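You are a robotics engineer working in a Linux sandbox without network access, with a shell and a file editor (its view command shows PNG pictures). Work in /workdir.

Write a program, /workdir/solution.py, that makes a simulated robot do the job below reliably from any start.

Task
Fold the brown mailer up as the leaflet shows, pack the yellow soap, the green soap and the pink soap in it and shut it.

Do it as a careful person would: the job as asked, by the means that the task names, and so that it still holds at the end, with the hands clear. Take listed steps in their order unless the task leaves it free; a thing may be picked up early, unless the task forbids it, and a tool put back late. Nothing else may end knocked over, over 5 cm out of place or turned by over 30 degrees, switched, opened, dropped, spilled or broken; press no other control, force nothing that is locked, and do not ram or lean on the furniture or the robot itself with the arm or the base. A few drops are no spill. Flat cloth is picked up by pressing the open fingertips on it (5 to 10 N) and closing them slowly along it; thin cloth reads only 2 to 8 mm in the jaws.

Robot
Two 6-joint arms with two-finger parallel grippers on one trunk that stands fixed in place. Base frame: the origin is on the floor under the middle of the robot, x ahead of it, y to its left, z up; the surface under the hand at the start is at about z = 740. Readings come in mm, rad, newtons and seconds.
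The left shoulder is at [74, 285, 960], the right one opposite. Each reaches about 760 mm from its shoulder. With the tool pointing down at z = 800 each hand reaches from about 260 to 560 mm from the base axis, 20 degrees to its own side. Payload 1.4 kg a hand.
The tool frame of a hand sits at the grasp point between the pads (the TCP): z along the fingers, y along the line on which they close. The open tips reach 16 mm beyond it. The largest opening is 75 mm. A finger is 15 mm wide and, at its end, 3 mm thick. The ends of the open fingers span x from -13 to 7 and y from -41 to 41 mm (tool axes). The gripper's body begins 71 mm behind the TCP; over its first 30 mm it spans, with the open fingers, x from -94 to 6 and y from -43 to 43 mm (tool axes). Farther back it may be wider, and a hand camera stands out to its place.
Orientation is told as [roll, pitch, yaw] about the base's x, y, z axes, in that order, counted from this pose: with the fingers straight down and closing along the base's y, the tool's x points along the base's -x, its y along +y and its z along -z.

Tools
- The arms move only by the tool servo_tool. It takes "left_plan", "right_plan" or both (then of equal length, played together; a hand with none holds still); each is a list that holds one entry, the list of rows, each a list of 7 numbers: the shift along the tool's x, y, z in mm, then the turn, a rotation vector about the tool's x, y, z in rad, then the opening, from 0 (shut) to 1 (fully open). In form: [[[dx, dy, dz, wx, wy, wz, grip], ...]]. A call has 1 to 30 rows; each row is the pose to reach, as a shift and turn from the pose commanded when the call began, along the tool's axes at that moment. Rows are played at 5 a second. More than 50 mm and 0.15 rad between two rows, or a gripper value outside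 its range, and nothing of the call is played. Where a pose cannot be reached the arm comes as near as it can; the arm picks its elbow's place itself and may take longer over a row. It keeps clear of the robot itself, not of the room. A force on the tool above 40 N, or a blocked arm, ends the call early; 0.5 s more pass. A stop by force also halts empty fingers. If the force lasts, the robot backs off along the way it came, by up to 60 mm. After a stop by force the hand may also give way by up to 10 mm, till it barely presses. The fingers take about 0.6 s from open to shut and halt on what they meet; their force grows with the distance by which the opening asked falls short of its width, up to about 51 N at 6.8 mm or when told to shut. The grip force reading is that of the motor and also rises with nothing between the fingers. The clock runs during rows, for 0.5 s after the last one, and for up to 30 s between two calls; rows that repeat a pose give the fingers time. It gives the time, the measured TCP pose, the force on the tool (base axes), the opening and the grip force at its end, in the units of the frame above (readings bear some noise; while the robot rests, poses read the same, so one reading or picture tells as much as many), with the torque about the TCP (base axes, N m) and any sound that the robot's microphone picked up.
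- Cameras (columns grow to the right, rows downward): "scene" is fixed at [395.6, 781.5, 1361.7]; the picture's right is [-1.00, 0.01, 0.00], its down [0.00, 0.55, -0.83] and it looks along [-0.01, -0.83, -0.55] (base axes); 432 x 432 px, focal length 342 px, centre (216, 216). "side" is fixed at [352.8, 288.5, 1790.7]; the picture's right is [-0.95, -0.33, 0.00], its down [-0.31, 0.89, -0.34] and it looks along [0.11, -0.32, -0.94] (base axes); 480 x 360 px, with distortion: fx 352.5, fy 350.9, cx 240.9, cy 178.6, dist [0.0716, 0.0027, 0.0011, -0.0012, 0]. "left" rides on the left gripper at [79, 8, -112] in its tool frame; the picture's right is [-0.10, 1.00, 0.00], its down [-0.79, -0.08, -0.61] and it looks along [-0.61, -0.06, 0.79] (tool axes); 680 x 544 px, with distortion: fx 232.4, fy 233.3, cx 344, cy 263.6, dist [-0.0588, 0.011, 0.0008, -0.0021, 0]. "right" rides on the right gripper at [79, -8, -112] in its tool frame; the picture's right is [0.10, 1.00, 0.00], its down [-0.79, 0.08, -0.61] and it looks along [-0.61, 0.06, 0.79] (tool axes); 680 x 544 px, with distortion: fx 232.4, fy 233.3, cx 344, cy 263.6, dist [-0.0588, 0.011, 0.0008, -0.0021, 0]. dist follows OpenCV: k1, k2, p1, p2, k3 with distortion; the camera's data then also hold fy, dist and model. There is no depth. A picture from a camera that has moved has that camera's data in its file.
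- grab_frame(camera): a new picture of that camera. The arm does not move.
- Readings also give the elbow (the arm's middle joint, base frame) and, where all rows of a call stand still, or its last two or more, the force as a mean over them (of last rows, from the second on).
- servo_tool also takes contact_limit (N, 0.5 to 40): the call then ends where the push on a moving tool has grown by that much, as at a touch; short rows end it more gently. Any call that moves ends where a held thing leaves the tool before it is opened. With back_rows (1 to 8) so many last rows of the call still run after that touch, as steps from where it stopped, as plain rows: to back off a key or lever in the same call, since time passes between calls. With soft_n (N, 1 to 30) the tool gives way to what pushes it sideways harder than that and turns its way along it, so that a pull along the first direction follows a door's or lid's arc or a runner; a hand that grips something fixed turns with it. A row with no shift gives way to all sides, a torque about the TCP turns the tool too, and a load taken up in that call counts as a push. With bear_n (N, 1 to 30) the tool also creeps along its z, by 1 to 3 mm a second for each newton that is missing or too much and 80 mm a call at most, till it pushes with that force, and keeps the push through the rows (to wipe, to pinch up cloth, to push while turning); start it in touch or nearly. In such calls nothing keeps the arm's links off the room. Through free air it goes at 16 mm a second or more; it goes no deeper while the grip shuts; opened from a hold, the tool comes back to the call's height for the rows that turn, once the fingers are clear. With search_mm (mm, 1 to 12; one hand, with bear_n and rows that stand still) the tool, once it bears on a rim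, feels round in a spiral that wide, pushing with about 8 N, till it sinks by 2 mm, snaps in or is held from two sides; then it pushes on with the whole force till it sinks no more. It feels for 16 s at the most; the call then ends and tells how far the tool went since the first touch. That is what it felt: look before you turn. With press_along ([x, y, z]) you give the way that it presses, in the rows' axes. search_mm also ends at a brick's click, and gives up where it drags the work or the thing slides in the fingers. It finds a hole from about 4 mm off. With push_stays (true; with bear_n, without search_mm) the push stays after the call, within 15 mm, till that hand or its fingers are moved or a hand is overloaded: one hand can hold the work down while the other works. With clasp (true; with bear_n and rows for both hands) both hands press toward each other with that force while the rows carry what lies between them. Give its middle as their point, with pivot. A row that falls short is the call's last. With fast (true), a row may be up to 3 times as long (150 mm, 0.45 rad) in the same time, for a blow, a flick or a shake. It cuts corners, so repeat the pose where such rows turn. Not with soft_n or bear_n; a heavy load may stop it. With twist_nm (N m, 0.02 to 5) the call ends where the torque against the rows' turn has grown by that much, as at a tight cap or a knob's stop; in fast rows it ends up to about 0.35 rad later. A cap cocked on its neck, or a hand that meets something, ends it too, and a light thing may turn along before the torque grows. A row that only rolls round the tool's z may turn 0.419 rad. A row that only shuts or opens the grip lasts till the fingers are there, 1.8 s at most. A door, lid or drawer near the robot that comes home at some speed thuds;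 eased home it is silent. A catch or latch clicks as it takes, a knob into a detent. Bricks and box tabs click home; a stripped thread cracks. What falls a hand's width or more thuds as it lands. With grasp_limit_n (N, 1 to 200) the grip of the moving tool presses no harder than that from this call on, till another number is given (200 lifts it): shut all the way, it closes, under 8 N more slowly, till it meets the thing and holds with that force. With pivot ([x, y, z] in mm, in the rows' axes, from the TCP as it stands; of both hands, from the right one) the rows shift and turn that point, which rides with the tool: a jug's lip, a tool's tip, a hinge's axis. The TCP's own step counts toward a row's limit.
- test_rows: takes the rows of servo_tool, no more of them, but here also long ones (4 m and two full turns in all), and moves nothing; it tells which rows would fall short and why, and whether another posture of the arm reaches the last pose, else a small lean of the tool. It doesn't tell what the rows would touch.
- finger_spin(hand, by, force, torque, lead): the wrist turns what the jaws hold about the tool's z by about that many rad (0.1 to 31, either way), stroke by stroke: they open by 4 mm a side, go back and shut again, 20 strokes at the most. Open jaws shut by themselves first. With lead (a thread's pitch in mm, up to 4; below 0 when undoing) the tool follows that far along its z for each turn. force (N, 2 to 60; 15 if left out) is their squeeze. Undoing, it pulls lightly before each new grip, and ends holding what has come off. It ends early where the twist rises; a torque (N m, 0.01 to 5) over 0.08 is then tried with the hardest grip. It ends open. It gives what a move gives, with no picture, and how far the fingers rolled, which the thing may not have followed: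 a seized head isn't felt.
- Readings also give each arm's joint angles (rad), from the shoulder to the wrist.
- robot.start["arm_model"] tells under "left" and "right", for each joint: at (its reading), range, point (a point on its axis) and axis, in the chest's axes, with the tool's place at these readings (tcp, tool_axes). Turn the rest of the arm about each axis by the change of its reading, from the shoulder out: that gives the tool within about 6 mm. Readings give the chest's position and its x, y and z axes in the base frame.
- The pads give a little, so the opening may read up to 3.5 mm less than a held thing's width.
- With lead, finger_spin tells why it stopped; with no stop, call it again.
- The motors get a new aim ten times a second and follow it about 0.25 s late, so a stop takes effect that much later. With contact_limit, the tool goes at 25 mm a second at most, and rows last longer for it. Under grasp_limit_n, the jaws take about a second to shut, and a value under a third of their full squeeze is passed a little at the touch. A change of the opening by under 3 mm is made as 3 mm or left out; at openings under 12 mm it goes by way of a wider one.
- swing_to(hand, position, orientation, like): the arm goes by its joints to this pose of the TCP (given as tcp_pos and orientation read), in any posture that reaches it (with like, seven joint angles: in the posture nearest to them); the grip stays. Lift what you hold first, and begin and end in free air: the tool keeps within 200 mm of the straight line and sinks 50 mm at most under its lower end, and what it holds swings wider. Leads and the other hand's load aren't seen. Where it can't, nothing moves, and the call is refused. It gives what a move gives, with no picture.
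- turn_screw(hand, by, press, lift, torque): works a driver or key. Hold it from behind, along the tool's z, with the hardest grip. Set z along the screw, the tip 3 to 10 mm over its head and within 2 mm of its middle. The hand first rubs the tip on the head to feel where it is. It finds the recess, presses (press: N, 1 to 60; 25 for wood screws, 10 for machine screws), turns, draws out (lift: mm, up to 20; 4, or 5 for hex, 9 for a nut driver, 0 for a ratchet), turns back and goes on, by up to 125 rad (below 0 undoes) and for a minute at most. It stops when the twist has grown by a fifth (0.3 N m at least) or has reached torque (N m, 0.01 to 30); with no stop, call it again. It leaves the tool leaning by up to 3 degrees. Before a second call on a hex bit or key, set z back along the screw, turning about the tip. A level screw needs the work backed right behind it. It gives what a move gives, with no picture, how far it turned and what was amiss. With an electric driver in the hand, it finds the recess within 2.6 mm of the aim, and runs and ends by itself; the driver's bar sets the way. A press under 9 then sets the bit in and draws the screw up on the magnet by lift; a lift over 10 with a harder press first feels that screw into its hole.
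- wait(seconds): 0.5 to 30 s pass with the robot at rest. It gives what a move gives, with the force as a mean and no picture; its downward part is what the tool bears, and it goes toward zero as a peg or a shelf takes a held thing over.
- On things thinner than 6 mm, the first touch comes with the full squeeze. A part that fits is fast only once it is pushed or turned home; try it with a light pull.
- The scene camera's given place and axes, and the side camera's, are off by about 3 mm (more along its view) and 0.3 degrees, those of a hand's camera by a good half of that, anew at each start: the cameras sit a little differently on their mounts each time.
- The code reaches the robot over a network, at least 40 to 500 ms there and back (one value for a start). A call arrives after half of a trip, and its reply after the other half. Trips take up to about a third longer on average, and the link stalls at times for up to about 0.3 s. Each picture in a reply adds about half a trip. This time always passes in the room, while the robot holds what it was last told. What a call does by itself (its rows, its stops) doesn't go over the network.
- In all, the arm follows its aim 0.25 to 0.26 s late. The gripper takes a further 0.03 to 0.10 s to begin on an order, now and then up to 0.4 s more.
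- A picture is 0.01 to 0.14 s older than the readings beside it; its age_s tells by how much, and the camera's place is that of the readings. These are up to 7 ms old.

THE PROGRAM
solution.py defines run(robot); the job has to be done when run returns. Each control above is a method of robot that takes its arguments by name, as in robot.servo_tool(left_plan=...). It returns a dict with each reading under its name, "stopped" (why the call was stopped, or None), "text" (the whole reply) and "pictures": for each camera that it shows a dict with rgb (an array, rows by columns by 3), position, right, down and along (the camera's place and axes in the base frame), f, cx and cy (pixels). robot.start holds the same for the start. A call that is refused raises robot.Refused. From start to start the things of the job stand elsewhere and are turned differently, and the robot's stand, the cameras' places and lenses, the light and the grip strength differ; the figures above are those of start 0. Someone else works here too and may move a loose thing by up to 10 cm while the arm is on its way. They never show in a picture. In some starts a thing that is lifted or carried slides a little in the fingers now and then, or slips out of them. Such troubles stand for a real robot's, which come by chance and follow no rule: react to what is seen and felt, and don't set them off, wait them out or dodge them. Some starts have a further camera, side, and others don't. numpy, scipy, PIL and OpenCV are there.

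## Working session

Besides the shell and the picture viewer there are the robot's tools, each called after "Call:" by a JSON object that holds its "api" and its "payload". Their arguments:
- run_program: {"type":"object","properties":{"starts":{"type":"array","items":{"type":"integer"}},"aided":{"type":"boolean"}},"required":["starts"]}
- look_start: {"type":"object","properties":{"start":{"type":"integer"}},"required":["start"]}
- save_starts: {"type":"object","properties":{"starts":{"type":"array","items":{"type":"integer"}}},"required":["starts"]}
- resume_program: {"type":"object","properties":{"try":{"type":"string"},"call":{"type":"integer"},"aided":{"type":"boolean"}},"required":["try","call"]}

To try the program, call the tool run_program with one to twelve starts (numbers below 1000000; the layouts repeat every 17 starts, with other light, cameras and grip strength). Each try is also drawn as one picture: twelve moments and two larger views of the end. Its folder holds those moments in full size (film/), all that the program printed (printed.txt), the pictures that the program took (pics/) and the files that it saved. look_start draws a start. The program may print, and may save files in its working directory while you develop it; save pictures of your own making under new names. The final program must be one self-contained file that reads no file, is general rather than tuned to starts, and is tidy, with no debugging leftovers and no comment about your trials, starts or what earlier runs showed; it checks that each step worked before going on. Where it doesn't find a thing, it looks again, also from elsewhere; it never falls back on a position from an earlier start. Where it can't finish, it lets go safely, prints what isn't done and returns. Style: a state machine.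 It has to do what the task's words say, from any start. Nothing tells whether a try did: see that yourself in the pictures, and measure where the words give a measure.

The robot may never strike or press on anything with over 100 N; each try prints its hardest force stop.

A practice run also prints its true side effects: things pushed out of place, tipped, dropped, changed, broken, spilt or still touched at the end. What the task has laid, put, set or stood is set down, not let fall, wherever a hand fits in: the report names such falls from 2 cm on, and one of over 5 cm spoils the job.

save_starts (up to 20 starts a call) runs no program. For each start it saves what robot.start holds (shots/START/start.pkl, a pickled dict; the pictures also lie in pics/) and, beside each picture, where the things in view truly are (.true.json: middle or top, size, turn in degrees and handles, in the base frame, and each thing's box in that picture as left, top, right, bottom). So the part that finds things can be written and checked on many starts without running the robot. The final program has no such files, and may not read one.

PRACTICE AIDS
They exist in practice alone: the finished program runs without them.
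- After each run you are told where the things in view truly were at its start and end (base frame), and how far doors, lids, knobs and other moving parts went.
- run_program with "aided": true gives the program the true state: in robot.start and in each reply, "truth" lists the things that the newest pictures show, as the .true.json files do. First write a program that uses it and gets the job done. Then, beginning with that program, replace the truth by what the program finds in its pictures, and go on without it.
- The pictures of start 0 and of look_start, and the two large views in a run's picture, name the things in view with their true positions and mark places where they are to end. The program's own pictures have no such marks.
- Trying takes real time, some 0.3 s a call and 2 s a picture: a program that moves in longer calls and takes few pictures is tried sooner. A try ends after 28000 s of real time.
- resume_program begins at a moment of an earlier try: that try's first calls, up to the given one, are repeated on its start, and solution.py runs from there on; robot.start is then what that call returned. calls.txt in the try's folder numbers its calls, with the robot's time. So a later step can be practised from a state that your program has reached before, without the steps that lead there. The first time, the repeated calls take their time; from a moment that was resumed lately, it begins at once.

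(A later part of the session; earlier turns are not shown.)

```bash
cd /workdir; cat src/p3_sight.py
```

```text
# ---------------------------------------------------------------------------------------- pictures

SOAP_SIZE = vec(42, 64, 17)
SOAP_CORNERS = np.array([(x, y, z) for x in (-0.5, 0.5) for y in (-0.5, 0.5) for z in (0, 1)]) * SOAP_SIZE
SOAP_HUES = {'yellow': (35, 75, 0.55), 'green': (95, 172, 0.3), 'pink': (305, 368, 0.27)}  # and the least saturation


class View:
    """A picture and its camera. `place` is the camera's pose, and `side` names the hand that carries it."""

    def __init__(self, picture, side=None):
        self.side = side
        self.place = pose(orthonormal(np.array([picture[k] for k in ('right', 'down', 'along')]).T), picture['position'])
        self.focal = vec(picture['f'], picture.get('fy', picture['f']))
        self.centre = vec(picture['cx'], picture['cy'])
        self.lens = np.array(picture.get('dist', np.zeros(5)), float)
        self.colour = cv2.GaussianBlur(picture['rgb'].astype(np.float32), (0, 0), 0.6)
        self.hidden = np.zeros(self.colour.shape[:2], np.uint8)
        red, green, blue = np.moveaxis(self.colour, 2, 0)
        self.hue, saturation, value = np.moveaxis(cv2.cvtColor(self.colour / 255, cv2.COLOR_RGB2HSV), 2, 0)
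        self.saturation = saturation * (value > 0.1)
        total = red + blue + 12
        self.mat = (blue - red > 0.07 * total) & (green - blue < 0.03 * total)
        self.card = (self.hue > 15) & (self.hue < 62) & (self.saturation > 0.2)

    @property
    def eye(self):
        return self.place[:3, 3]

    def coloured(self, name):
        """Where the picture has a soap's colour."""
        low, high, least = SOAP_HUES[name]
        return ((self.hue - low) % 360 < high - low) & (self.saturation > least) & (self.hidden == 0)

    def depth(self, points):
        return (points - self.eye) @ self.place[:3, 2]

    def project(self, points):
        seen = (points - self.eye) @ self.place[:3, :3]
        x, y = np.moveaxis(seen[..., :2] / np.maximum(seen[..., 2:], 1e-3), -1, 0)
        k1, k2, p1, p2, k3 = self.lens
        r2 = np.minimum(x * x + y * y, 9)
        k = 1 + r2 * (k1 + r2 * (k2 + r2 * k3))
        bent = [x * k + 2 * p1 * x * y + p2 * (r2 + 2 * x * x), y * k + p1 * (r2 + 2 * y * y) + 2 * p2 * x * y]
        return np.stack(bent, -1) * self.focal + self.centre

    def flatten(self, pixels):
        """Pixels as points of the plane one unit in front of the camera."""
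        matrix = np.array([(self.focal[0], 0, self.centre[0]), (0, self.focal[1], self.centre[1]), (0, 0, 1)])
        pixels = np.asarray(pixels, float).reshape(-1, 1, 2)
        return cv2.undistortPointsIter(pixels, matrix, self.lens, None, None, (3, 20, 1e-6)).reshape(-1, 2)

    def on_plane(self, pixels, height):
        rays = np.insert(self.flatten(pixels), 2, 1, axis=1) @ self.place[:3, :3].T
        return self.eye + rays * ((height - self.eye[2]) / np.minimum(rays[:, 2:], -0.01))

    def hide(self, solids):
        """Marks what these convex solids cover as not seen."""
        layer = np.zeros_like(self.hidden)
        for corners in solids:
            corners = corners[self.depth(corners) > 5]
            if len(corners) > 2:
                pixels = np.clip(self.project(corners), -2000, 3000).astype(np.int32)
                cv2.fillConvexPoly(layer, cv2.convexHull(pixels), 1)
        self.hidden |= cv2.dilate(layer, np.ones((5, 5), np.uint8))
        self.mat &= self.hidden == 0
        self.card &= self.hidden == 0

    def gradient(self, points, normals):
        """How far each point's image moves along its normal for a millimetre along each axis."""
        moved = self.project(points + 0.1 * np.eye(3)[:, None]) - self.project(points)
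        return 10 * (moved * normals).sum(2).T

    def normals(self, points, along, out):
        """Where edges lie in the picture, their normals there (toward `out`), and the pixels to a millimetre."""
        pixels = self.project(points)
        tangent = self.project(points + along) - pixels
        scale = norm(tangent, axis=1)
        normals = tangent[:, ::-1] * (1, -1) / np.maximum(scale, 1e-6)[:, None]
        return pixels, normals * np.sign(dots(self.project(points + 0.2 * out) - pixels, normals))[:, None], scale


def dots(a, b):
    return (a * b).sum(-1)


def sample(image, pixels, outside=0):
    pixels = pixels.astype(np.float32)
    return cv2.remap(image, pixels[..., 0], pixels[..., 1], cv2.INTER_LINEAR, borderValue=outside)


def nominal_mount(side):
    axes = [(0.0977 * side, -0.787, -0.6092), (0.9952, 0.0771 * side, 0.0598 * side), (0, -0.6122, 0.7907)]
    return pose(orthonormal(np.array(axes)), (79, -8 * side, -112))


def find_mount(view, width):
    """The hand camera's pose on its gripper, from the outline of the open fingers; and the share of that seen."""
    outer_z, inner_z = np.arange(12, -45, -4.0), np.arange(10, -22, -4.0)
    outer_y = np.interp(-outer_z, (-12, 8, 12, 44), (2.88, 6.45, 7.25, 20.66))
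    inner_x = (-9.2, -12.9, -16.3, -19.1, -21.7, -24.1, -26.5, -29.4)
    edges = []
    for s in (-1, 1):
        y = s * width / 2 - 0.2
        edges += [((6.8, y + s * thick, z), (0, s * slope, 1), (0, s, 0))
                  for z, thick, slope in zip(outer_z, outer_y, np.gradient(outer_y, outer_z))]
        edges += [((x, y, z), (0.8, 0, 1), -EX) for x, z in zip(inner_x, inner_z)]
        edges += [((6.3, y + s * 1.1, 15.4), EY, EZ)] * 2
    points, along, out = np.moveaxis(np.array(edges, float), 1, 0)
    view.place, shift = nominal_mount(view.side), np.zeros(3)
    for reach in (7, 4, 2):
        pixels, normals, _ = view.normals(points, along / 2, out)
        steps = np.arange(-reach - 2, reach + 2.01, 0.1)
        light = sample(view.colour.sum(2), pixels[:, None] + normals[:, None] * steps[:, None])
        rise = gaussian_filter1d(light, 6, axis=1, order=1)[:, 20:-20] * 10
        offset, clarity = steps[20:-20][rise.argmax(1)], np.clip(rise.max(1) / 40, 0, 1) ** 2
        J, change = -view.gradient(points, normals), np.zeros(3)
        for softness in (3, 2, 1, 0.5, 0.5):
            weight = clarity / (1 + ((offset - J @ change) / softness) ** 2)
            change = np.linalg.solve(J.T * weight @ J + 0.02 * np.eye(3), J.T @ (weight * offset) - 0.02 * shift)
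        shift += change
        view.place = shifted(view.place, *change)
    return view.place, weight.mean()


def find_blank(views):
    """The flat blank's pose from any pictures of the table, and how well it fits (1 at best)."""
    cell = 4.0
    grid = np.stack(np.meshgrid(np.arange(-100, 1000, cell), np.arange(-600, 600, cell), [TABLE + 2], indexing='ij'), -1)[:, :, 0]
    card, mat = np.zeros((2, *grid.shape[:2]), np.float32)
    for view in views:
        pixels, ahead = view.project(grid), view.depth(grid) > 0.45 * norm(grid - view.eye, axis=-1)
        card += sample(view.card.astype(np.float32), pixels) * ahead
        mat += sample(view.mat.astype(np.float32), pixels) * ahead
    card, mat = (card, mat) / np.maximum(card + mat, 1)
    span = np.arange(-78, 79) * cell
    stencil = np.stack(np.meshgrid(span, span, [0], indexing='ij'), -1)[:, :, 0]
    found = []
    for yaw in range(-180, 180, 4):
        inside = (panel_at(stencil @ turn(EZ, yaw)) != 255).astype(np.float32)
        ring = cv2.dilate(inside, np.ones((9, 9))) - inside
        score = cv2.filter2D(card - 2 * mat, -1, inside / inside.sum(), borderType=cv2.BORDER_CONSTANT)
        score += cv2.filter2D(mat - card, -1, ring / ring.sum(), borderType=cv2.BORDER_CONSTANT)
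        best = np.unravel_index(score.argmax(), score.shape)
        found.append((on_table(*grid[best][:2], yaw), score[best] / 2))
    return max(found, key=lambda item: item[1])


def patch(x, y, half_x, half_y):
    """Points on the table round (x, y)."""
    return np.array([(x + dx, y + dy, TABLE) for dx in np.arange(-half_x, half_x + 1, 10) for dy in np.arange(-half_y, half_y + 1, 10)])


def on_mat(views, points):
    """The share of these points that some picture shows as bare mat."""
    seen = [(sample(view.mat.astype(np.uint8), view.project(points)[None])[0] > 0) & (view.depth(points) > 0) for view in views]
    return np.any(seen, axis=0).mean()


def fit_soap(view, outline):
    """The soap's pose (origin under its middle) that fits these outline pixels, and the misfit in mm."""
    flat, on_top = view.flatten(outline), view.on_plane(outline, TABLE + 10)
    middle = (on_top.max(0) + on_top.min(0)) / 2
    distance, to_camera = norm(middle - view.eye), inv(view.place)

    def place(x):
        return pose(rotv(vec(x[4], x[5], 0) * 0.02) @ rotv(EZ * x[2]), (x[0], x[1], TABLE + 6 * x[3]))

    def misfit(x):
        corners = apply(to_camera @ place(x), SOAP_CORNERS)
        sides = ConvexHull(corners[:, :2] / corners[:, 2:]).equations
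        return np.r_[(flat @ sides[:, :2].T + sides[:, 2]).max(1) * distance, x[3:] * (2 if view.side else 40)]

    fits = [least_squares(misfit, [*middle[:2], yaw, 0, 0, 0], loss='soft_l1', max_nfev=25,
                          x_scale=(1, 1, 0.03, 0.2, 0.5, 0.5)) for yaw in (0, 1.05, 2.1)]
    best = min(fits, key=lambda fit: fit.cost)
    soap = place(best.x)
    return soap if soap[0, 1] > 0 else soap @ pose(turn(EZ, 180)), np.percentile(np.abs(best.fun[:-3]), 80)


def soap_blobs(view):
    """The patches of a picture that have about a soap's size and stand out from the mat, or from card and wood too."""
    things = ~view.mat & (view.hidden == 0)
    for mask in (things, things & ~(view.card & (view.saturation > 0.27) & ~view.coloured('yellow'))):
        mask = cv2.morphologyEx(mask.astype(np.uint8), cv2.MORPH_OPEN, np.ones((3, 3)))
        count, labels, stats, centres = cv2.connectedComponentsWithStats(mask, connectivity=4)
        for i in range(1, count):
            size, depth = stats[i, 4], view.depth(view.on_plane(centres[i], TABLE + 10))[0]
            if size > 30 and 900 < size * (depth / view.focal[0]) ** 2 < 9000:
                yield labels == i, depth


def find_soaps(view, names):
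    """The poses (y pointing away) of those of the named soaps that lie on the mat."""
    by_mat = cv2.dilate(view.mat.astype(np.uint8), np.ones((3, 3)))
    found, least = {}, dict.fromkeys(names, np.inf)
    for blob, depth in soap_blobs(view):
        share = {name: view.coloured(name)[blob].mean() * (0.5 if name == 'yellow' else 1) for name in SOAP_HUES}
        name = max(share, key=share.get)
        rim = max(cv2.findContours(blob.astype(np.uint8), cv2.RETR_EXTERNAL, cv2.CHAIN_APPROX_NONE)[0], key=len)[:, 0]
        free = rim[by_mat[rim[:, 1], rim[:, 0]] > 0]
        if name in names and share[name] > 0.05 and len(free) > 0.45 * len(rim):
            soap, misfit = fit_soap(view, free[::max(1, len(free) // 80)])
            doubt = (misfit + 0.5) * len(rim) / len(free)
            if misfit < 1.5 + depth / 250 and doubt < least[name]:
                found[name], least[name] = soap, doubt
    return found


# ------------------------------------------------------------------------------ following the mailer

Edges = namedtuple('Edges', 'panel point pixel normal offset weight')


def visible_rim(view, frames, shown):
    """Of the rim samples in `shown`, those that a camera should see: cut edges, and creases that are bent.

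    Returns their panels, places, pixels, normals and scales, whether card lies beyond them, and
    whether the picture is sure to get darker across them.
    """
    own, other = frames[RIM_PANEL], frames[RIM_NEXT]
    point = np.einsum('nij,nj->ni', own[:, :3, :3], RIM_POINT) + own[:, :3, 3]
    out, onward = (np.einsum('nij,nj->ni', frame[:, :3, :3], RIM_OUT) for frame in (own, other))
    along, distance = np.cross(own[:, :3, 2], out), norm(view.eye - point, axis=1)
    sight = (view.eye - point) / distance[:, None]
    facing, other_facing = dots(own[:, :3, 2], sight), dots(other[:, :3, 2], sight)
    face, other_face = own[:, :3, 2] * np.sign(facing)[:, None], other[:, :3, 2] * np.sign(other_facing)[:, None]
    crease, bend = RIM_NEXT != RIM_PANEL, dots(out, onward)
    outline = crease & (facing * other_facing < 0)
    in_front = outline & (dots(onward, face) > 0)  # the panel beyond the crease hides this one
    face[in_front], facing[in_front], out[in_front] = other_face[in_front], other_facing[in_front], -onward[in_front]
    both_seen, brow = crease & ~outline, np.cross(along, sight)
    brow *= (np.sign(dots(brow, out)) / np.maximum(norm(brow, axis=1), 0.01))[:, None]
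    mitre = (face + other_face) / np.clip(1 + dots(face, other_face), 1, 2)[:, None]
    point = point + HALF * np.where(outline[:, None], brow, np.where(both_seen[:, None], mitre, face))

    def hits(points):
        t = cast(frames, view.eye, points)
        t[RIM_PANEL, np.arange(len(points))] = t[RIM_NEXT, np.arange(len(points))] = np.inf
        return t.min(0)

    pixel, normal, scale = view.normals(point, along, out)
    good = shown & (hits(point) > 1 - 1 / distance) & (np.abs(facing) > 0.12) & (scale > 0.12)
    good &= (view.depth(point) > 0.4 * distance) & (pixel > 3).all(1) & (pixel + 4 < view.hidden.shape[::-1]).all(1)
    good &= ~crease | np.where(outline, bend < cos(12), (bend < cos(30)) & (np.abs(other_facing) > 0.2) & (RIM_PANEL != 0))
    on_card = np.isfinite(hits(point + 5 * out)) | both_seen | ((RIM_PANEL == 0) & ~crease)
    cut_shows = ~crease & (dots(out, sight) * view.focal[0] / distance * 2 * HALF > 0.8)
    return [a[good] for a in (RIM_PANEL, point, pixel, normal, scale, on_card, cut_shows)]


def find_edges(view, frames, shown, reach):
    """For each visible edge of the model, the four likeliest edges of the picture within `reach` pixels."""
    panel, point, pixel, normal, scale, on_card, cut_shows = visible_rim(view, frames, shown)
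    if not len(panel):
        return Edges(panel, point, pixel, normal, np.zeros((0, 4)), np.zeros((0, 4)))
    steps = np.arange(-reach - 4, reach + 4.01, 0.5)
    line = pixel[:, None] + normal[:, None] * steps[:, None]
    aside = (normal[:, ::-1] * (-1, 1) * np.clip(scale, 0.6, 2)[:, None])[:, None]
    colour = sum(sample(view.colour, line + k * aside) for k in (-1, 0, 1)) / 3
    red, blue = colour[..., 0], colour[..., 2]
    warmth = (red - blue) / (red + blue + 20)
    level = np.maximum(red[:, 3:-13], red[:, 13:-3]) + 25
    drop, chill = (-2 * gaussian_filter1d(tone, 1.2, axis=1, order=1)[:, 8:-8] / level
                   for tone in (red - 0.35 * blue, 0.55 * (red - blue)))
    to_mat = np.clip((0.02 - np.minimum(warmth[:, 13:-3], warmth[:, 16:])) / 0.08, 0, 1)
    score = np.where(on_card[:, None], np.where(cut_shows[:, None], drop, 0.7 * np.abs(drop)),
                     np.maximum(drop, chill) * (0.4 + 1.6 * to_mat))
    score = score * np.clip((warmth[:, 3:-13] - 0.03) / 0.08, 0, 1)
    free = cv2.dilate(sample(view.hidden, line, 1), np.ones((1, 9)))[:, 8:-8] == 0
    peak = np.zeros_like(free)
    peak[:, 1:-1] = (score[:, 1:-1] >= score[:, :-2]) & (score[:, 1:-1] > score[:, 2:])
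    score = np.sqrt(np.clip(score / 0.15, 0, 1)) * (free & peak & (score > 0.02))
    best, seen = np.argsort(-score, axis=1)[:, :4], free[:, free.shape[1] // 2]
    return Edges(*(a[seen] for a in (panel, point, pixel, normal, steps[8:-8][best], np.take_along_axis(score, best, 1))))


def cover(view, frames):
    """The areas in square mm of card and of mat in the picture where the model has card."""
    mask = np.zeros(view.hidden[::4, ::4].shape, np.uint8)
    for frame, outline in zip(frames, OUTLINE):
        corners = apply(frame, outline)
        corners = corners[view.depth(corners) > 0.3 * norm(corners - view.eye, axis=1)]
        if len(corners) > 2:
            cv2.fillPoly(mask, [np.round(view.project(corners) * 4).astype(np.int32)], 1, shift=4)
    mask = cv2.erode(mask, np.ones((2, 2))) > 0
    cell = (4 * norm(frames[0, :3, 3] - view.eye) / view.focal[0]) ** 2
    return view.card[::4, ::4][mask].sum() * cell, view.mat[::4, ::4][mask].sum() * cell


class Model:
    """What is known of the mailer and of the hands' true places, with its covariance.

    The state holds the mailer's place and its turn about x, y and z, the creases' angles, and for each
    arm two errors of its readings: one that stays (an offset at each joint, and a shift of the whole arm),
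    and one that comes and goes as the arm moves (a shift and a turn in the tool's frame).
    """

    CREASES = slice(6, 6 + COUNT)
    STEADY = {RIGHT: np.arange(9) + 6 + COUNT, LEFT: np.arange(9) + 15 + COUNT}
    PASSING = {RIGHT: np.arange(6) + 24 + COUNT, LEFT: np.arange(6) + 30 + COUNT}
    STEADY_SD, PASSING_SD = vec(0.6, 0.6, 0.9, 3.5, 3, 3.5, 4, 4, 4), vec(2, 2, 1.6, 0.6, 0.6, 0.5)

    def __init__(self, place):
        self.state = np.zeros(36 + COUNT)
        self.spread = np.diag(np.r_[np.ones(6 + COUNT), [*self.STEADY_SD] * 2, [*self.PASSING_SD] * 2] ** 2)
        for side in BOTH:  # in mid reach, the shift about cancels what the offsets do to the fingertips
            tie = np.eye(len(self.state))
            moves = arm_rates(side, pose(TOOL_DOWN, (400, -200 * side, 820)), np.zeros(3))[0]
            tie[np.ix_(self.STEADY[side][6:], self.STEADY[side][:6])] = -rad(moves.T)
            self.spread = tie @ self.spread @ tie.T
        self.spread[6, 6] = 1e-6
        self.shown = np.ones(len(RIM_POINT), bool)
        self.locked = {}
        self.agreement, self.score = {}, 0.0
        self.put(place, 5, 2)
        self.loosen(0, 0.5)

    def copy(self):
        return copy.deepcopy(self)

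    @property
    def place(self):
        return pose(rotv(rad(vec(*self.state[3:5], 0))) @ turn(EZ, self.state[5]), self.state[:3])

    @property
    def frames(self):
        return panel_frames(self.place, self.state[self.CREASES])

    def angle(self, name):
        return self.state[6 + INDEX[name]]

    def doubt(self, name):
        return np.sqrt(self.spread[6 + INDEX[name], 6 + INDEX[name]])

    def errors(self, side):
        steady, passing = self.state[self.STEADY[side]], self.state[self.PASSING[side]]
        return pose(None, steady[6:]), rad(steady[:6]), pose(rotv(rad(passing[3:])), passing[:3])

    def truly(self, side, reading):
        """Where a tool truly is that reads this pose."""
        shift, offsets, passing = self.errors(side)
        return shift @ arm_bent(side, reading, offsets) @ passing

    def as_read(self, side, T):
        """What a tool reads that is truly at this pose."""
        shift, offsets, passing = self.errors(side)
        return arm_bent(side, inv(shift) @ T @ inv(passing), -offsets)

    def reset(self, index, value, sd):
        self.state[index], self.spread[index], self.spread[:, index] = value, 0, 0
        self.spread[index, index] = np.square(sd)

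    def expect(self, name, angle, sd=6):
        self.reset(6 + INDEX[name], angle, sd)

    def put(self, place, shift_sd, turn_sd):
        self.reset([0, 1, 5], (*place[:2, 3], yaw_of(place)), (shift_sd, shift_sd, turn_sd))

    def lock(self, side):
        """A side wall has clicked home: its creases stay as they are, and its ears are out of sight."""
        self.locked |= {'front': 90, 'back': 90, ('front_ear', side): 91, ('back_ear', side): 91,
                        ('outer', side): 89.6, ('top', side): 81.5, ('inner', side): 98.5}
        for ear in (INDEX['front_ear', side], INDEX['back_ear', side]):
            self.shown &= (RIM_PANEL != ear) & (RIM_NEXT != ear)
        self.loosen(0, 0.5)

    def cover_floor(self):
        """Soaps hide the foot of the walls from within."""
        self.shown &= ((RIM_PANEL != 0) | (RIM_NEXT != 0)) & (np.abs(RIM_POINT[:, 0]) < 212)

    def hand_moved(self, side, amount):
        """The passing error fades, and a new one takes its place; `amount` is about 1 for a long move."""
        index, kept = self.PASSING[side], np.exp(-amount)
        self.state[index] *= kept
        self.spread[index] *= kept
        self.spread[:, index] *= kept
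        self.spread[index, index] += (1 - kept ** 2) * self.PASSING_SD ** 2

    def loosen(self, slid, tipped):
        """Allows for what may have happened since the last look: a slide in mm, and a tilt in degrees."""
        index = [0, 1, 5]
        self.spread[index, index] += vec(slid, slid, 0.4 * slid) ** 2
        self.reset([2, 3, 4], (TABLE + HALF, 0, 0), (1.2 * tipped, tipped, tipped))
        index = np.arange(7, 6 + COUNT)
        self.spread[index, index] += np.clip(36 - self.spread[index, index], 0, 2.25)
        for name, angle in self.locked.items():
            self.expect(name, angle, 1)
        for side in BOTH:
            self.hand_moved(side, 0.02)

    def aim(self, view):
        """Puts a hand's camera where the model has it."""
        view.place = self.truly(view.side, view.reading) @ view.mount

    def jacobian(self, view, frames, edges):
        """How the edges move across the picture, in pixels for a unit of each part of the state."""
        pull, J = view.gradient(edges.point, edges.normal), np.zeros((len(edges.point), len(self.state)))
        axes = np.einsum('kij,kj->ki', frames[:, :3, :3], AXIS)
        pivots = np.einsum('kij,kj->ki', frames[:, :3, :3], PIVOT) + frames[:, :3, 3]
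        hand = self.truly(view.side, view.reading)
        moves, turns = arm_rates(view.side, view.reading, np.zeros(3))
        twist = np.cross(edges.point - hand[:3, 3], pull)
        J[:, :3], J[:, 3:6] = pull, rad(np.cross(edges.point - self.state[:3], pull))
        J[:, self.CREASES] = rad(dots(np.cross(edges.point[:, None] - pivots, pull[:, None]), axes)) * MOVES[edges.panel]
        J[:, self.STEADY[view.side]] = -np.hstack([rad(pull @ moves.T + twist @ turns.T), pull])
        J[:, self.PASSING[view.side]] = -np.hstack([pull @ hand[:3, :3], rad(twist) @ hand[:3, :3]])
        return J

    def fitted(self, views, reaches, start=None):
        """The model after these pictures: fitted to their edges from `start`, within ever fewer pixels."""
        new, certainty = self.copy(), np.linalg.inv(self.spread)
        new.state = (self.state if start is None else start).copy()
        for reach in reaches:
            frames, rows = new.frames, []
            for view in views:
                new.aim(view)
                edges = find_edges(view, frames, self.shown, reach)
                rows.append((new.jacobian(view, frames, edges), edges.offset, edges.weight))
            J, offset, weight = (np.vstack(part) for part in zip(*rows))
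            change = np.zeros(len(self.state))
            for width in np.geomspace(0.7 * reach, max(0.8, 0.2 * reach), 6):
                likeness = weight * np.exp(-0.5 * ((offset - (J @ change)[:, None]) / width) ** 2)
                share = weight * likeness / (likeness.sum(1, keepdims=True) + 0.15) / max(4, width ** 2)
                new.spread = np.linalg.inv(J.T * share.sum(1) @ J + certainty)
                change = new.spread @ (J.T @ dots(share, offset) + certainty @ (self.state - new.state))
            new.state += change
        new.judge(views)
        strain = new.state - self.state
        new.score -= 0.5 * strain @ certainty @ strain
        return new

    def judge(self, views):
        """Scores the model against pictures, by its edges and by the card and the mat under its outline."""
        frames, self.agreement, self.score = self.frames, {}, 0.0
        for view in views:
            self.aim(view)
            edges = find_edges(view, frames, self.shown, 3)
            found, sought = (edges.weight * (np.abs(edges.offset) <= 1.5)).max(1, initial=0).sum(), len(edges.panel)
            card, mat = cover(view, frames)
            self.score += found - 0.35 * sought + (card - 2 * mat) / 400
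            self.agreement[view.side] = found / (sought + 10) - 2 * mat / (card + mat + 1)

    def updated(self, views):
        """The best fit to these pictures, tried from several places and from several angles of each doubtful crease."""
        def better(best, start, reaches=(10, 6, 4, 3)):
            return max(best, self.fitted(views, reaches, start), key=lambda model: model.score)

        best = better(self.fitted(views, (24, 16, 10, 6, 4, 3)), self.state)
        for i in (0, 1, 5):
            for sign in (-1.6, 1.6):
                best = better(best, self.state + sign * self.spread[i] / np.sqrt(self.spread[i, i]))
        for name, i in INDEX.items():
            if self.doubt(name) > 8:
                step = 6 if name in ('back', 'lid') else 14
                for angle in self.angle(name) + np.arange(-2.2 * self.doubt(name), 2.2 * self.doubt(name), step):
                    if -30 < angle < 175 and abs(angle - best.angle(name)) > step / 2:
                        best = better(best, np.where(np.arange(len(self.state)) == 6 + i, angle, best.state))
        return better(best, best.state, (6, 4, 3))

    def strayed(self, views, side):
        """The best fit to these pictures if one hand may be unusually far from its reading."""
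        wide, index = self.copy(), self.PASSING[side]
        wide.spread[index, index] += (5 * self.PASSING_SD) ** 2
        starts = [wide.state + sign * wide.spread[i] / np.sqrt(wide.spread[i, i]) for i in index[:5] for sign in (-2, 2)]
        return max((wide.fitted(views, (24, 16, 10, 6, 4, 3), start) for start in starts), key=lambda model: model.score)

    def moved(self, views):
        """The best fit to these pictures if the mailer may have been moved by as much as 12 cm."""
        for view in views:
            self.aim(view)
        frames, centre = inv(self.place) @ self.frames, self.state[[0, 1, 5]]

        def covered(spot):
            return sum(np.dot(cover(view, on_table(*spot) @ frames), (1, -1)) for view in views)

        spots = [centre + (x, y, yaw) for x in range(-120, 121, 30) for y in range(-120, 121, 30) for yaw in (-24, 0, 24)]
        fits = []
        for spot in sorted(spots, key=covered)[-3:]:
            for size in (1, 1, 0.5, 0.5, 0.25, 0.25):
                spot = max([spot, *(spot + size * np.vstack([np.eye(3), -np.eye(3)]) * (16, 16, 9))], key=covered)
            moved = self.copy()
            moved.put(on_table(*spot), 10, 5)
            fits.append(moved.updated(views))
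        return max(fits, key=lambda model: model.score)
```

```bash
cd /workdir; cat src/p4_motion.py src/p5_poses.py
```

```text
# ------------------------------------------------------------------------------------------ motion

class Trouble(Exception):
    """A step did not go as planned."""


def cut_up(starts, paths, step, angle):
    """The hands' paths of (pose, opening) in rows of at most this step and angle, keeping pace with each other."""
    rows, last = {side: [] for side in paths}, dict(starts)
    for i in range(max(map(len, paths.values()))):
        goals = {side: path[min(i, len(path) - 1)] for side, path in paths.items()}
        spans = [np.divide(apart(last[side][0], T), (step, angle)) for side, (T, _) in goals.items()]
        count = max(1, int(np.ceil(np.max(spans) - 1e-6)))
        for side, (T, grip) in goals.items():
            start, old_grip = last[side]
            rows[side] += [(on_the_way(side, start, T, t), old_grip + t * (grip - old_grip))
                           for t in np.arange(1, count + 1) / count]
        last = goals
    return rows


class Arms:
    """Moves the arms through poses as they are read, ahead of the friction in their joints."""

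    def __init__(self, robot):
        self.robot, self.reply, self.heard = robot, robot.start, ''
        self.goal = {side: self.reading(side) for side in BOTH}
        self.sent = dict(self.goal)  # the goal with the allowance for friction
        self.grip = {side: min(self.width(side), WIDEST) for side in BOTH}
        self.lag = {side: np.zeros(6) for side in BOTH}
        self.adrift = set(BOTH)  # hands whose commanded pose is only roughly known

    def reading(self, side):
        name = SIDE_NAME[side]
        R = Rotation.from_euler('xyz', self.reply[name + '_orientation']).as_matrix()
        return pose(R @ TOOL_DOWN, self.reply[name + '_tcp_pos'])

    def width(self, side):
        return self.reply[SIDE_NAME[side] + '_gripper_width']

    def call(self, name, **arguments):
        self.reply = getattr(self.robot, name)(**arguments)
        self.heard += self.reply['text']

    def wait(self, seconds):
        self.call('wait', seconds=seconds)

    def swing(self, side, T):
        """Goes to a pose by the joints, which also makes the commanded pose known again."""
        self.call('swing_to', hand=SIDE_NAME[side], position=T[:3, 3].tolist(),
                  orientation=Rotation.from_matrix(T[:3, :3] @ TOOL_DOWN).as_euler('xyz').tolist(),
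                  like=np.insert(arm_angles(side, T)[0], 2, 0).tolist())
        self.goal[side] = self.sent[side] = self.reading(side) if self.reply['stopped'] else T
        if not self.reply['stopped']:
            self.adrift.discard(side)

    def settle(self, side):
        """Takes stock of a hand that rests in free air."""
        self.goal[side] = self.reading(side)
        if side in self.adrift:
            self.sent[side] = arm_bent(side, self.goal[side], self.lag[side])
        self.lag[side] = arm_angles(side, self.sent[side])[0] - arm_angles(side, self.goal[side])[0]

    def ahead(self, side, rows):
        """The rows with each joint commanded ahead by as much as it will trail."""
        last = arm_angles(side, self.goal[side])[0]
        for T, grip in rows:
            q = arm_angles(side, T)[0]
            self.lag[side] += (np.sign(q - last) * JOINT_LAG - self.lag[side]) * np.minimum(1, np.abs(q - last) / rad(0.15))
            last = q
            yield within_reach(side, arm_bent(side, T, self.lag[side])), grip

    def follow(self, paths, step, **options):
        """Plays each hand's path of (pose, opening). Returns why it ended early, or None."""
        rows = cut_up({side: (self.goal[side], self.grip[side]) for side in paths}, paths, step, min(7.5, step / 2.2))
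        rows = {side: list(self.ahead(side, rows[side])) for side in paths}
        rows = cut_up({side: (self.sent[side], self.grip[side]) for side in paths}, rows, 49, 8.4)
        for first in range(0, max(map(len, rows.values())), 30):
            plans = {}
            for side in paths:
                part = [(inv(self.sent[side]) @ T, grip) for T, grip in rows[side][first:first + 30]]
                plans[SIDE_NAME[side] + '_plan'] = [[np.r_[T[:3, 3], logr(T[:3, :3]), np.clip(grip / WIDEST, 0, 1)].tolist()
                                                     for T, grip in part]]
                self.sent[side], self.grip[side] = rows[side][:first + 30][-1]
            self.call('servo_tool', **plans, **options)
            ended = self.reply['stopped'] or ('out of reach' if 'hand out of reach' in self.reply['text'] else None)
            if ended:
                for side in paths:
                    self.goal[side] = self.sent[side] = self.reading(side)
                    self.adrift.add(side)
                return ended
        self.goal |= {side: path[-1][0] for side, path in paths.items()}
        return None


TIP = vec(1.5, 0, 18)  # the end of the shut fingers, in the tool's frame
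Way = namedtuple('Way', 'pose grip force point place', defaults=(None, None, TIP, None))
Way.__doc__ = """A pose for the right hand in the mailer's frame (or in that of `place`); the left hand mirrors it.

On the way there the opening goes to `grip`, and the tool's `point` comes to push with `force`.
"""


def mirrored(side, T):
    return np.diag([side, 1, 1, 1]) @ T @ np.diag([1, side, 1, 1])


def each(sides):
    return sides if isinstance(sides, tuple) else (sides,)


class Hands:
    """Moves the hands in the mailer's frame, and keeps the model up to date from their cameras."""

    def __init__(self, robot):
        self.robot, self.arms = robot, Arms(robot)
        self.model = Model(on_table(*HOME))
        self.mount = {side: nominal_mount(side) for side in BOTH}
        self.meant = dict(self.arms.goal)  # the goals without what is added for pushing
        self.load = {}

    def true_pose(self, side):
        return self.model.truly(side, self.arms.reading(side))

    def real(self, side):
        """Where the hand is, as a pose for a Way."""
        return mirrored(side, inv(self.model.place) @ self.true_pose(side))

    def held(self, side):
        """Where the hand was last sent, as a pose for a Way."""
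        return mirrored(side, inv(self.model.place) @ self.model.truly(side, self.meant[side]))

    def for_arm(self, side, way):
        """A Way's pose as the arm will read it, without and with what is added for pushing."""
        place = self.model.place if way.place is None else way.place
        T = self.model.as_read(side, place @ mirrored(side, way.pose))
        if way.force is None:
            return T, T
        force = place[:3, :3] @ (way.force * vec(side, 1, 1))
        return T, arm_bent(side, T, arm_give(side, T, force, way.point * vec(1, side, 1)))

    def move(self, sides, *ways, grip=None, step=45, hold=0, may_stop=False, **options):
        """Takes one hand or both through Ways or plain poses, or through what a function gives for each side.

        The opening goes to `grip` at once, rows are at most `step` mm long, and the last one is played
        `hold` more times. An early end raises Trouble, or with `may_stop` is returned.
        """
        paths, meant = {}, {}
        for side in each(sides):
            opening = self.arms.grip[side] = self.arms.grip[side] if grip is None else grip
            paths[side] = []
            for way in ways[0](side) if callable(ways[0]) else ways:
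                way = way if isinstance(way, Way) else Way(way)
                opening = opening if way.grip is None else min(way.grip, WIDEST)
                meant[side], goal = self.for_arm(side, way)
                paths[side].append((goal, opening))
            paths[side] += paths[side][-1:] * hold
        ended = self.arms.follow(paths, step, **options)
        for side in paths:
            self.model.hand_moved(side, 0.04 + np.dot(apart(self.meant[side], meant[side]), (1 / 400, 1 / 60)))
            self.meant[side] = self.arms.goal[side] if ended else meant[side]
        if ended and not may_stop:
            raise Trouble(ended)
        return ended

    def jaws(self, sides, grip, **options):
        """Changes the opening where the hands are."""
        for side in each(sides):
            self.arms.grip[side] = grip
        self.arms.follow({side: [(self.arms.goal[side], grip)] for side in each(sides)}, 45, **options)

    def let_go(self, sides, grip=30, distance=50):
        self.jaws(sides, grip)
        self.move(sides, lambda side: [backed(self.real(side), distance)])

    def view_of(self, picture, side=None):
        """A picture as a View in which the grippers, and a soap in them, are marked."""
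        view = View(picture, side)
        if side:
            view.reading, view.mount = self.arms.reading(side), self.mount[side]
            self.model.aim(view)
        for hand in BOTH:
            parts = hand_parts(self.arms.width(hand))[:-1 if hand == side else None] + self.load.get(hand, [])
            view.hide([apply(self.true_pose(hand), part) for part in parts])
        return view

    def picture(self, camera):
        return self.robot.grab_frame(camera=camera)['pictures'][camera]

    def snap(self, side):
        return self.view_of(self.picture(SIDE_NAME[side]), side)

    def look(self, sides, slid=3, tipped=0.5, free=True):
        """Fits the model to new pictures; `slid` and `tipped` tell how far the mailer may have moved."""
        self.arms.wait(0.5)
        for side in each(sides) if free else ():
            self.arms.settle(side)
            self.meant[side] = self.arms.goal[side]
        views = [self.snap(side) for side in each(sides)]
        self.model.loosen(slid, tipped)
        best = self.model.updated(views)
        doubted = [view.side for view in views if best.agreement[view.side] < 0.45]
        if doubted:
            others = [self.model.moved(views)] + [best.strayed(views, side) for side in doubted]
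            best = max(best, *others, key=lambda model: model.score + 30 * (model is best))
        if min(best.agreement.values()) < 0.2:
            raise Trouble('the mailer is not as expected')
        self.model = best
        return views


# ------------------------------------------------------------------------------------------- poses
# All are for the right hand, in the mailer's frame: x is outward, y away from the robot, z up.

HOME = 405.0, 0.0  # where both arms reach all round the mailer
FLOOR_EDGE = vec(98.3, 0, -HALF)
BACK_CREASE = vec(0, WALL_Y, 0)


def from_front(point, inward=0, away=0, at=TIP):
    """Fingers down and closing along x, the camera on the robot's side; the tips lean inward and away."""
    R = turn(EY, inward) @ turn(EX, away)
    return tool(vec(*point), R @ -EZ, R @ -EY, at)


def from_side(point, inward=0, away=0, at=TIP):
    """Fingers down and closing along y, the camera on the outer side; the tips lean inward and away."""
    R = turn(EX, away) @ turn(EY, inward)
    return tool(vec(*point), R @ -EZ, R @ EX, at)


READY = from_front((160, -25, 170), 28, 8)


def at_back_ear(out, z, lean, push=0, lift=0):
    """The outer fingertip at a back ear, `out` from the middle, pushing outward and upward."""
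    pad = vec(1.5, -15, 18)
    return Way(from_front((out, 76, z), lean, at=pad), 30, vec(push, 0, lift), pad)


def at_front_wall(out, z, lean, push=0, lift=0):
    """The same at the front wall."""
    pad = vec(5.5, 15, 17.5)
    return Way(from_side((48, -out, z), 20, lean, pad), 30, vec(0, -push, lift), pad)


def on_back_ear(angle, away, out, along):
    """A grip on a standing back ear while the back wall is at this angle."""
    return from_front(apply(about(BACK_CREASE, EX, angle), (EAR_X, WALL_Y + along, out)), 0, away)


def on_front_wall(angle, clear=0):
    reach = 36 + clear
    return from_side((76 + clear * sin(15), -WALL_Y - reach * cos(angle), reach * sin(angle)), 15, 90 - angle)


def at_front_ear(angle, force=0, z=38):
    """The shut fingers' side against the outer face of a standing front ear."""
    along, inward = vec(cos(angle), sin(angle), 0), vec(-sin(angle), cos(angle), 0)
    corner = vec(-5.5, np.interp(angle, (60, 110), (14, -5.3)), 0)
    return Way(from_front(vec(EAR_X, -WALL_Y, z) + 33 * along - HALF * inward - corner), force=force * inward)


def roller(spot, inward=0, away=28, grip=0, y=-8):
    """The inner fingertip at (x, z), where it rolls a side wall."""
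    return Way(from_front((spot[0], y, spot[1]), inward, away, (1.5, grip / 2, 17)), grip)


def under_strip(outer, top, inner, along):
    """The place (x, z) on the outer face of the inner wall when a side strip's creases have these angles."""
    a, b, c = np.cumsum((outer, top, inner))
    return vec(98.3 + 63 * cos(a) + 6.8 * cos(b) + along * cos(c) + 2.5 * sin(c),
               63 * sin(a) + 6.8 * sin(b) + along * sin(c) - 2.5 * cos(c))


def on_soap(away, z=0, y=0):
    """A grip across a soap, in the soap's frame."""
    return from_front((0, y - 13 * away / 27, 2 + z), 0, away, (6.5, 0, 16.5))


def lid_frame(lid):
    """Axes on the lid's crease: z along the lid, y out of its printed face."""
    return pose(turn(EX, lid), (0, WALL_Y, WALL_HEIGHT))


def tuck_frame(lid, tuck):
    return lid_frame(lid) @ pose(turn(EX, tuck), (0, 0, LID_LENGTH))


def on_wing(wing, lid=0):
    return lid_frame(lid) @ pose(turn(EZ, -wing), (86.5, 0, 0)) @ from_side((27, 0, 58), 48)


def on_tuck(lid, tuck):
    return tuck_frame(lid, tuck) @ from_side((50, 0, 26), 45)


def across(a, b, z, at):
    """The Way that has one fingertip at a and the other at b, with the fingers about along z."""
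    y = unit(b - a)
    z = unit(z - (z @ y) * y)
    return Way(tool((a + b) / 2, z, np.cross(y, z), at), norm(b - a))


def round_wing(lid, tuck, x, out, along, clear):
    """The outer fingertip beside a wing, the inner one `clear` above the tuck."""
    outer, inner = apply(lid_frame(lid), (x, -out, along)), apply(tuck_frame(lid, tuck), (x - 33, HALF + clear, 17))
    return across(outer, inner, vec(-0.6, sin(0.6 * lid + 5), -cos(0.6 * lid + 5)), (2, 0, 16.5))


def on_lid(lid, along, x=0, clear=0):
    return apply(lid_frame(lid), (x, HALF + clear, along))


def poke(point, inward, away):
    """The shut fingertips at a point."""
    return Way(from_side(point, inward, away, (4, 0, 17.5)), 0)


def fork(y, z, away, grip=50):
    """The front fingertip at (y, z), where it draws the tuck in while the other one rests on the lid."""
    return Way(from_side((4, y, z), 25, away, (5, grip / 2, 16.5)), grip)
```

```bash
cd /workdir; sed -n 1,330p src/p6_job.py
```

```text
# ----------------------------------------------------------------------------------------- the job

class State(Enum):
    """The states; each value names the method that carries it out."""
    FIND = 'find'
    MOVE_SOAP = 'move_soap'
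    CENTRE = 'centre'
    BACK_EAR = 'fold_back_ear'
    BACK_WALL = 'raise_back_wall'
    PRY_FRONT = 'pry_front_wall'
    FRONT_WALL = 'raise_front_wall'
    FRONT_EAR = 'fold_front_ear'
    SIDE_WALL = 'roll_side_wall'
    PACK = 'pack'
    CREASE_WINGS = 'crease_wings'
    CREASE_TUCK = 'crease_tuck'
    WINGS_IN = 'put_wings_in'
    TUCK_IN = 'put_tuck_in'
    PRESS_HOME = 'press_home'
    DONE = 'done'


class Job(Hands):
    """The state machine. Every state begins and ends with both hands clear above the mailer."""

    TRIES = 4
    SOAP_LEAN = 27  # the lean of a grip that keeps the hand clear of the upright lid

    def __init__(self, robot):
        super().__init__(robot)
        self.found = False
        self.home = self.first_home = None
        self.soaps = {}  # the poses of those on the mat
        self.packed = {}  # the slot of each in the mailer: RIGHT, 0 or LEFT
        self.tries = Counter()

    def run(self):
        while True:
            state, *subject = step = self.decide()
            if state is State.DONE:
                print('The mailer is folded, packed and shut.')
                return
            self.tries[step] += 1
            if self.tries[step] > self.TRIES:
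                print('Not done: stuck at', state.value.replace('_', ' '), *subject)
                return
            self.carry_out(state, subject)

    def carry_out(self, state, subject):
        self.arms.heard = ''
        try:
            getattr(self, state.value)(*subject)
            self.survey()
        except (Trouble, self.robot.Refused) as trouble:
            print(f'{state.value}: {trouble}')
            self.recover()

    def decide(self):
        """The next state and its subject, from what the model shows."""
        angle, walls = self.model.angle, [side for side in BOTH if ('outer', side) not in self.model.locked]
        if not self.found:
            return State.FIND,
        for name, soap in self.soaps.items():
            if walls and self.in_the_way(soap) and self.tries[State.MOVE_SOAP, name] < 2:
                return State.MOVE_SOAP, name
        if len(walls) == 2:
            flat = bool(angle('back') < 25)
            if self.off(self.first_home if flat else self.home) and self.tries[State.CENTRE, flat] < self.TRIES:
                return State.CENTRE, flat
            for side in BOTH:
                if flat and angle(('back_ear', side)) < 82:
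                    return State.BACK_EAR, side
            if flat:
                return State.BACK_WALL,
            if angle('front') < 72:
                return (State.PRY_FRONT,) if angle('front') < 13 else (State.FRONT_WALL,)
        for side in walls:
            if angle(('front_ear', side)) < 82:
                return State.FRONT_EAR, side
        if walls:
            return State.SIDE_WALL, walls[0]
        for name in SOAP_HUES:
            if name not in self.packed:
                return State.PACK, name
        if angle('lid') < 25:
            if min(angle(('wing', side)) for side in BOTH) < 45:
                return State.CREASE_WINGS,
            return (State.CREASE_TUCK,) if angle('tuck') < 45 else (State.WINGS_IN,)
        if angle('lid') + angle('tuck') < 150:
            return State.TUCK_IN,
        return (State.PRESS_HOME,) if angle('lid') < 86 else (State.DONE,)

    # ---- looking round

    def survey(self):
        """Takes the hands to where they wait, and looks with both."""
        place = on_table(*np.clip(self.model.place[:2, 3], (360, -70), (440, 70)))
        self.move(BOTH, Way(READY, place=place), grip=WIDEST, grasp_limit_n=200)
        for side in sorted(self.arms.adrift):
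            self.arms.swing(side, self.arms.goal[side])
        return self.look(BOTH, slid=6)

    def recover(self):
        """Lets go, draws the hands out and up, and looks at every crease afresh."""
        self.jaws(BOTH, 40, grasp_limit_n=200)
        self.move(BOTH, lambda side: [backed(self.real(side), 45), shifted(backed(self.real(side), 60), z=40)],
                  step=20, may_stop=True)
        for name in INDEX.keys() - self.model.locked.keys() - {'floor'}:
            self.model.expect(name, self.model.angle(name), 25)
        self.survey()

    def fixed_views(self):
        return [self.view_of(self.picture(camera)) for camera in self.robot.start['pictures'] if camera not in SIDE_NAME.values()]

    def find(self):
        """Finds the blank and the soaps, and chooses where to work."""
        for side in BOTH:
            self.arms.swing(side, self.for_arm(side, Way(shifted(READY, z=30), place=on_table(*HOME)))[0])
        self.jaws(BOTH, WIDEST)
        views = []
        for side in BOTH:
            picture = self.picture(SIDE_NAME[side])
            mount, seen = find_mount(View(picture, side), self.arms.width(side))
            self.mount[side] = mount if seen > 0.4 else self.mount[side]
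            views.append(self.view_of(picture, side))
        fixed = self.fixed_views()
        place, fit = max(find_blank(fixed), find_blank(views), key=lambda found: found[1])
        if fit < 0.3:
            raise Trouble('the blank is not seen')
        self.model = Model(place)
        views = self.look(BOTH) + fixed
        self.note_soaps(views)
        self.choose_home(views)
        self.found = True

    def note_soaps(self, views):
        """Notes where the soaps on the mat are; later views count before earlier ones."""
        for view in views:
            for name, (soap, _) in find_soaps(view, SOAP_HUES.keys() - self.packed.keys()).items():
                self.soaps[name] = soap

    def choose_home(self, views):
        """Where the mailer is worked on: midway between the soaps, and short of what stands behind the flat blank."""
        ys = [soap[1, 3] for soap in self.soaps.values()]
        y = np.clip((min([y for y in ys if y > 0], default=300) + max([y for y in ys if y < 0], default=-300)) / 2, -25, 25)
        far = max(apply(self.model.place, outline)[:, 0].max() for outline in OUTLINE)
        while far < 660 and on_mat(views, patch(far + 20, y, 0, 100)) > 0.85:
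            far += 10
        self.home, self.first_home = on_table(HOME[0], y), on_table(np.clip(far - 273, 300, 360), y)

    def off(self, home, slack=1):
        distance, angle = apart(self.model.place, home)
        return distance > 22 * slack or angle > 7 * slack

    # ---- placing the mailer

    def centre(self, flat):
        """Slides the mailer to its place under two fingertips."""
        start, goal = self.model.place, self.first_home if flat else self.home
        spots = np.array([(x, y, 0) for x in range(-210, 211, 10) for y in range(-100, 200, 10)], float)
        spots = spots[(panel_at(spots[:, None] + 24 * np.vstack([np.eye(3), -np.eye(3)])) != 255).all(1)]
        if any(self.model.angle(name) > 8 for name in INDEX):
            spots = spots[(np.abs(spots[:, 0]) > 145) & (np.abs(spots[:, 1]) < 25)]

        def finger(side, z, force=0):
            wanted = (390, -130 * side, TABLE)
            spot = min(spots, key=lambda p: sum(norm(apply(T, p) - wanted) ** 2 for T in (start, goal)))
            return Way(from_front((0, 0, z), 8), force=-force * EZ, place=on_table(*apply(start, spot)[:2]))

        def tips():
            return np.array([apply(self.true_pose(side), TIP) for side in BOTH])

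        def drag(side):
            now, tip = self.model.place, apply(self.true_pose(side), TIP)
            shifts = [apply(between(now, goal, share) @ inv(now), tip) - tip for share in np.linspace(0, 1, 9)]
            return [Way(self.held(side), force=-3 * EZ, place=shifted(now, *shift[:2])) for shift in shifts]

        self.move(BOTH, lambda side: [finger(side, 100), finger(side, 22)], grip=0)
        self.look(BOTH)
        if apart(self.model.place, start)[0] > 12:
            return
        self.move(BOTH, lambda side: [finger(side, 1.5), finger(side, 0, 3)], step=8)
        for _ in range(3):
            before = tips()
            self.move(BOTH, drag, step=14)
            self.model.put(carried(before, tips()) @ self.model.place, 10, 5)
            self.look(BOTH, free=False)
            if not self.off(goal, 0.6):
                break
        self.move(BOTH, lambda side: [Way(self.real(side), force=-2 * EZ), *(shifted(self.real(side), z=z) for z in (10, 100))])

    def carry_home(self, sides):
        """Slides the mailer to its place with hands that grip it."""
        if apart(self.model.place, self.home)[0] > 8 or apart(self.model.place, self.home)[1] > 3:
            self.move(sides, lambda side: [Way(shifted(self.held(side), z=z), place=place)
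                                           for z, place in ((2, None), (2, self.home), (0, self.home))], step=18)
            self.model.put(self.home, 6, 3)

    # ---- front and back walls, and their ears

    def pin(self, side, T, force):
        """Holds the blank down with the shut fingertips. Returns the Way that does so."""
        self.move(side, shifted(T, z=75), shifted(T, z=14), grip=0)
        self.look(side)
        way = Way(shifted(T, z=-1), force=-force * EZ)
        self.move(side, T, way, step=6)
        return way

    def push_flap(self, side, pin, ways, step):
        """One hand goes through these Ways, while the one that pins the blank pushes back."""
        holding = self.held(-side)
        back = [Way(holding, force=pin.force + way.force * (1, -1, 0)) for way in ways]
        self.move(BOTH, lambda hand: ways if hand == side else back, step=step)

    def fold_flap(self, side, pin, name, finger, crease, length, under, force):
        """Gets a fingertip under a raised flap and folds it far over, so that it springs back to upright."""
        def lifting(a):
            z = max(length * sin(a) - under * cos(20), 2)
            return finger(crease + length * cos(a) - under * sin(20), z, 20, -0.5 * force * sin(a), 0.5)

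        def pressing(a, f):
            reach, lean = 0.77 * length, np.interp(a, (90, 150), (20, 10))
            return finger(crease + reach * cos(a) + HALF * sin(a), reach * sin(a) - HALF * cos(a), lean, -f * sin(a), f * cos(a))

        first = np.clip(self.model.angle(name), 12, 60)
        self.push_flap(side, pin, [finger(crease + length + 6, 2, 20), *map(lifting, np.arange(first, 70, 8))], 10)
        self.model.expect(name, 66, 12)
        self.look(side, free=False)
        if self.model.angle(name) < 35:
            self.move(side, finger(crease + length + 8, 75, 15))
            return
        over = [pressing(a, force * np.interp(a, (78, 156), (0.5, 1))) for a in np.linspace(78, 156, 7)]
        self.push_flap(side, pin, over, 12)
        self.arms.wait(5)
        self.push_flap(side, pin, [pressing(135, force / 3), pressing(112, 0), pressing(90, 0), finger(crease + 14, 90, 10)], 20)
        self.model.expect(name, 85, 22)

    def fold_back_ear(self, side):
        """Pries an ear up by its cut edge, and folds it."""
        ear, edge, length = ('back_ear', side), EAR_X + 48.2, 48.2
        pin = self.pin(-side, from_front((55, 76, HALF), 10), 16)
        self.move(side, at_back_ear(edge + 8, 75, 10), at_back_ear(edge + 8, 16, 10))
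        self.look(side)
        for _ in range(3):
            if self.model.angle(ear) > 9:
                self.fold_flap(side, pin, ear, at_back_ear, EAR_X, length, 9, 3.5)
                break
            ways = [at_back_ear(edge + 6, 3, 10), at_back_ear(edge + 6, -1.5, 10, 0, -3), at_back_ear(edge, -1.5, 10, -7, -2)]
            ways += [at_back_ear(EAR_X + np.sqrt(length ** 2 - z ** 2), z - 2, 10, z / 9 - 7) for z in range(4, 37, 4)]
            self.push_flap(side, pin, ways + [at_back_ear(edge + 8, 36, 10), at_back_ear(edge + 8, 16, 15)], 7)
            self.model.expect(ear, 12, 9)
            self.look(side)
        self.rise(BOTH)

    def rise(self, sides, z=90):
        """Lifts the hands straight up till the fingertips are at least this high."""
        def ways(side):
            T = self.real(side)
            return [shifted(T, z=8), shifted(T, z=max(8, z - apply(T, TIP)[2]))]

        self.move(sides, ways)

    def raise_back_wall(self):
        """Takes the back wall by its ears, and creases it."""
        def low(angle):
            return on_back_ear(angle, angle - 2, 14, 22)

        def high(angle):
            return on_back_ear(angle, angle - 50, 28, 16)

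        self.move(BOTH, backed(low(0), 52), grip=36)
        self.look(BOTH)
        self.move(BOTH, low(0), step=15)
        self.jaws(BOTH, 0)
        self.move(BOTH, *(shifted(low(angle), z=-1) for angle in range(5, 51, 5)), step=12)
        self.model.expect('back', 48, 9)
        self.look(BOTH, slid=6, tipped=1, free=False)
        for side in BOTH:
            self.jaws(side, 24)
            self.move(side, on_back_ear(50, 25, 24, 18), high(50))
            self.jaws(side, 0)
        self.carry_home(BOTH)
        self.move(BOTH, *(shifted(high(angle), z=-1) for angle in range(55, 98, 6)), step=12)
        self.arms.wait(10)
        self.move(BOTH, high(85), high(72), high(60), high(50), step=12)
        self.model.expect('back', 46, 10)
        self.let_go(BOTH)

    def nearer_hand(self):
        return RIGHT if self.model.place[1, 3] < 0 else LEFT

    def pry_front_wall(self):
        """Pinches the front wall's edge, with one fingertip bearing on its face, and turns it up."""
        side, inner = self.nearer_hand(), 115.5 + 3.5 - 74

        def pinch(grip, lean, z, force=0):
            pad = vec(1.5, -grip / 2, 17.5)
            return Way(from_side((50, -inner, z), 0, lean, pad), force=-force * EZ, point=pad)

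        self.move(side, pinch(74, 4, 110), pinch(74, 4, 14), grip=74)
        self.look(side)
        self.move(side, pinch(74, 4, 2), pinch(74, 4, 0, 23), step=7)
        self.move(side, pinch(70.5, 4, 0, 23), grip=0, grasp_limit_n=6)
        self.move(side, *(pinch(70.5, lean, 0, 23) for lean in np.linspace(4, -34, 6)))
        self.move(side, pinch(70.5, -34, 0, 12), grip=WIDEST, grasp_limit_n=200)
        self.move(side, pinch(70.5, -30, 14), pinch(74, 0, 70), pinch(74, 0, 120))
        self.model.expect('front', 15, 10)

    def raise_front_wall(self):
        side, lean = self.nearer_hand(), vec(-sin(24), sin(3), -cos(24))
        self.move(side, at_front_wall(125, 120, 10))
        pin = self.pin(-side, tool(vec(32, 20, HALF), lean, vec(cos(59), -sin(59), 0), TIP), 22)
        self.move(side, at_front_wall(124, 70, 15), at_front_wall(124, 16, 20))
        self.look(side)
        self.fold_flap(side, pin, 'front', at_front_wall, WALL_Y, 64, 20, 6)
        self.rise(BOTH, 110)

    def fold_front_ear(self, side):
        """One hand holds the front wall upright, and the other pushes an ear round."""
        ear, wall = ('front_ear', side), self.model.angle('front')
        self.move(-side, on_front_wall(90, 80), on_front_wall(wall, 42), grip=40)
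        self.look(-side)
        self.move(-side, on_front_wall(wall), step=15)
        self.jaws(-side, 0)
        self.move(-side, on_front_wall(91))
        self.carry_home(-side)
        self.move(-side, Way(self.held(-side), force=-10 * EZ))
        self.model.expect('front', 91, 3)
        first = min(self.model.angle(ear), 60) - 28
        self.move(side, at_front_ear(first, z=110), at_front_ear(first, z=74), grip=0)
```

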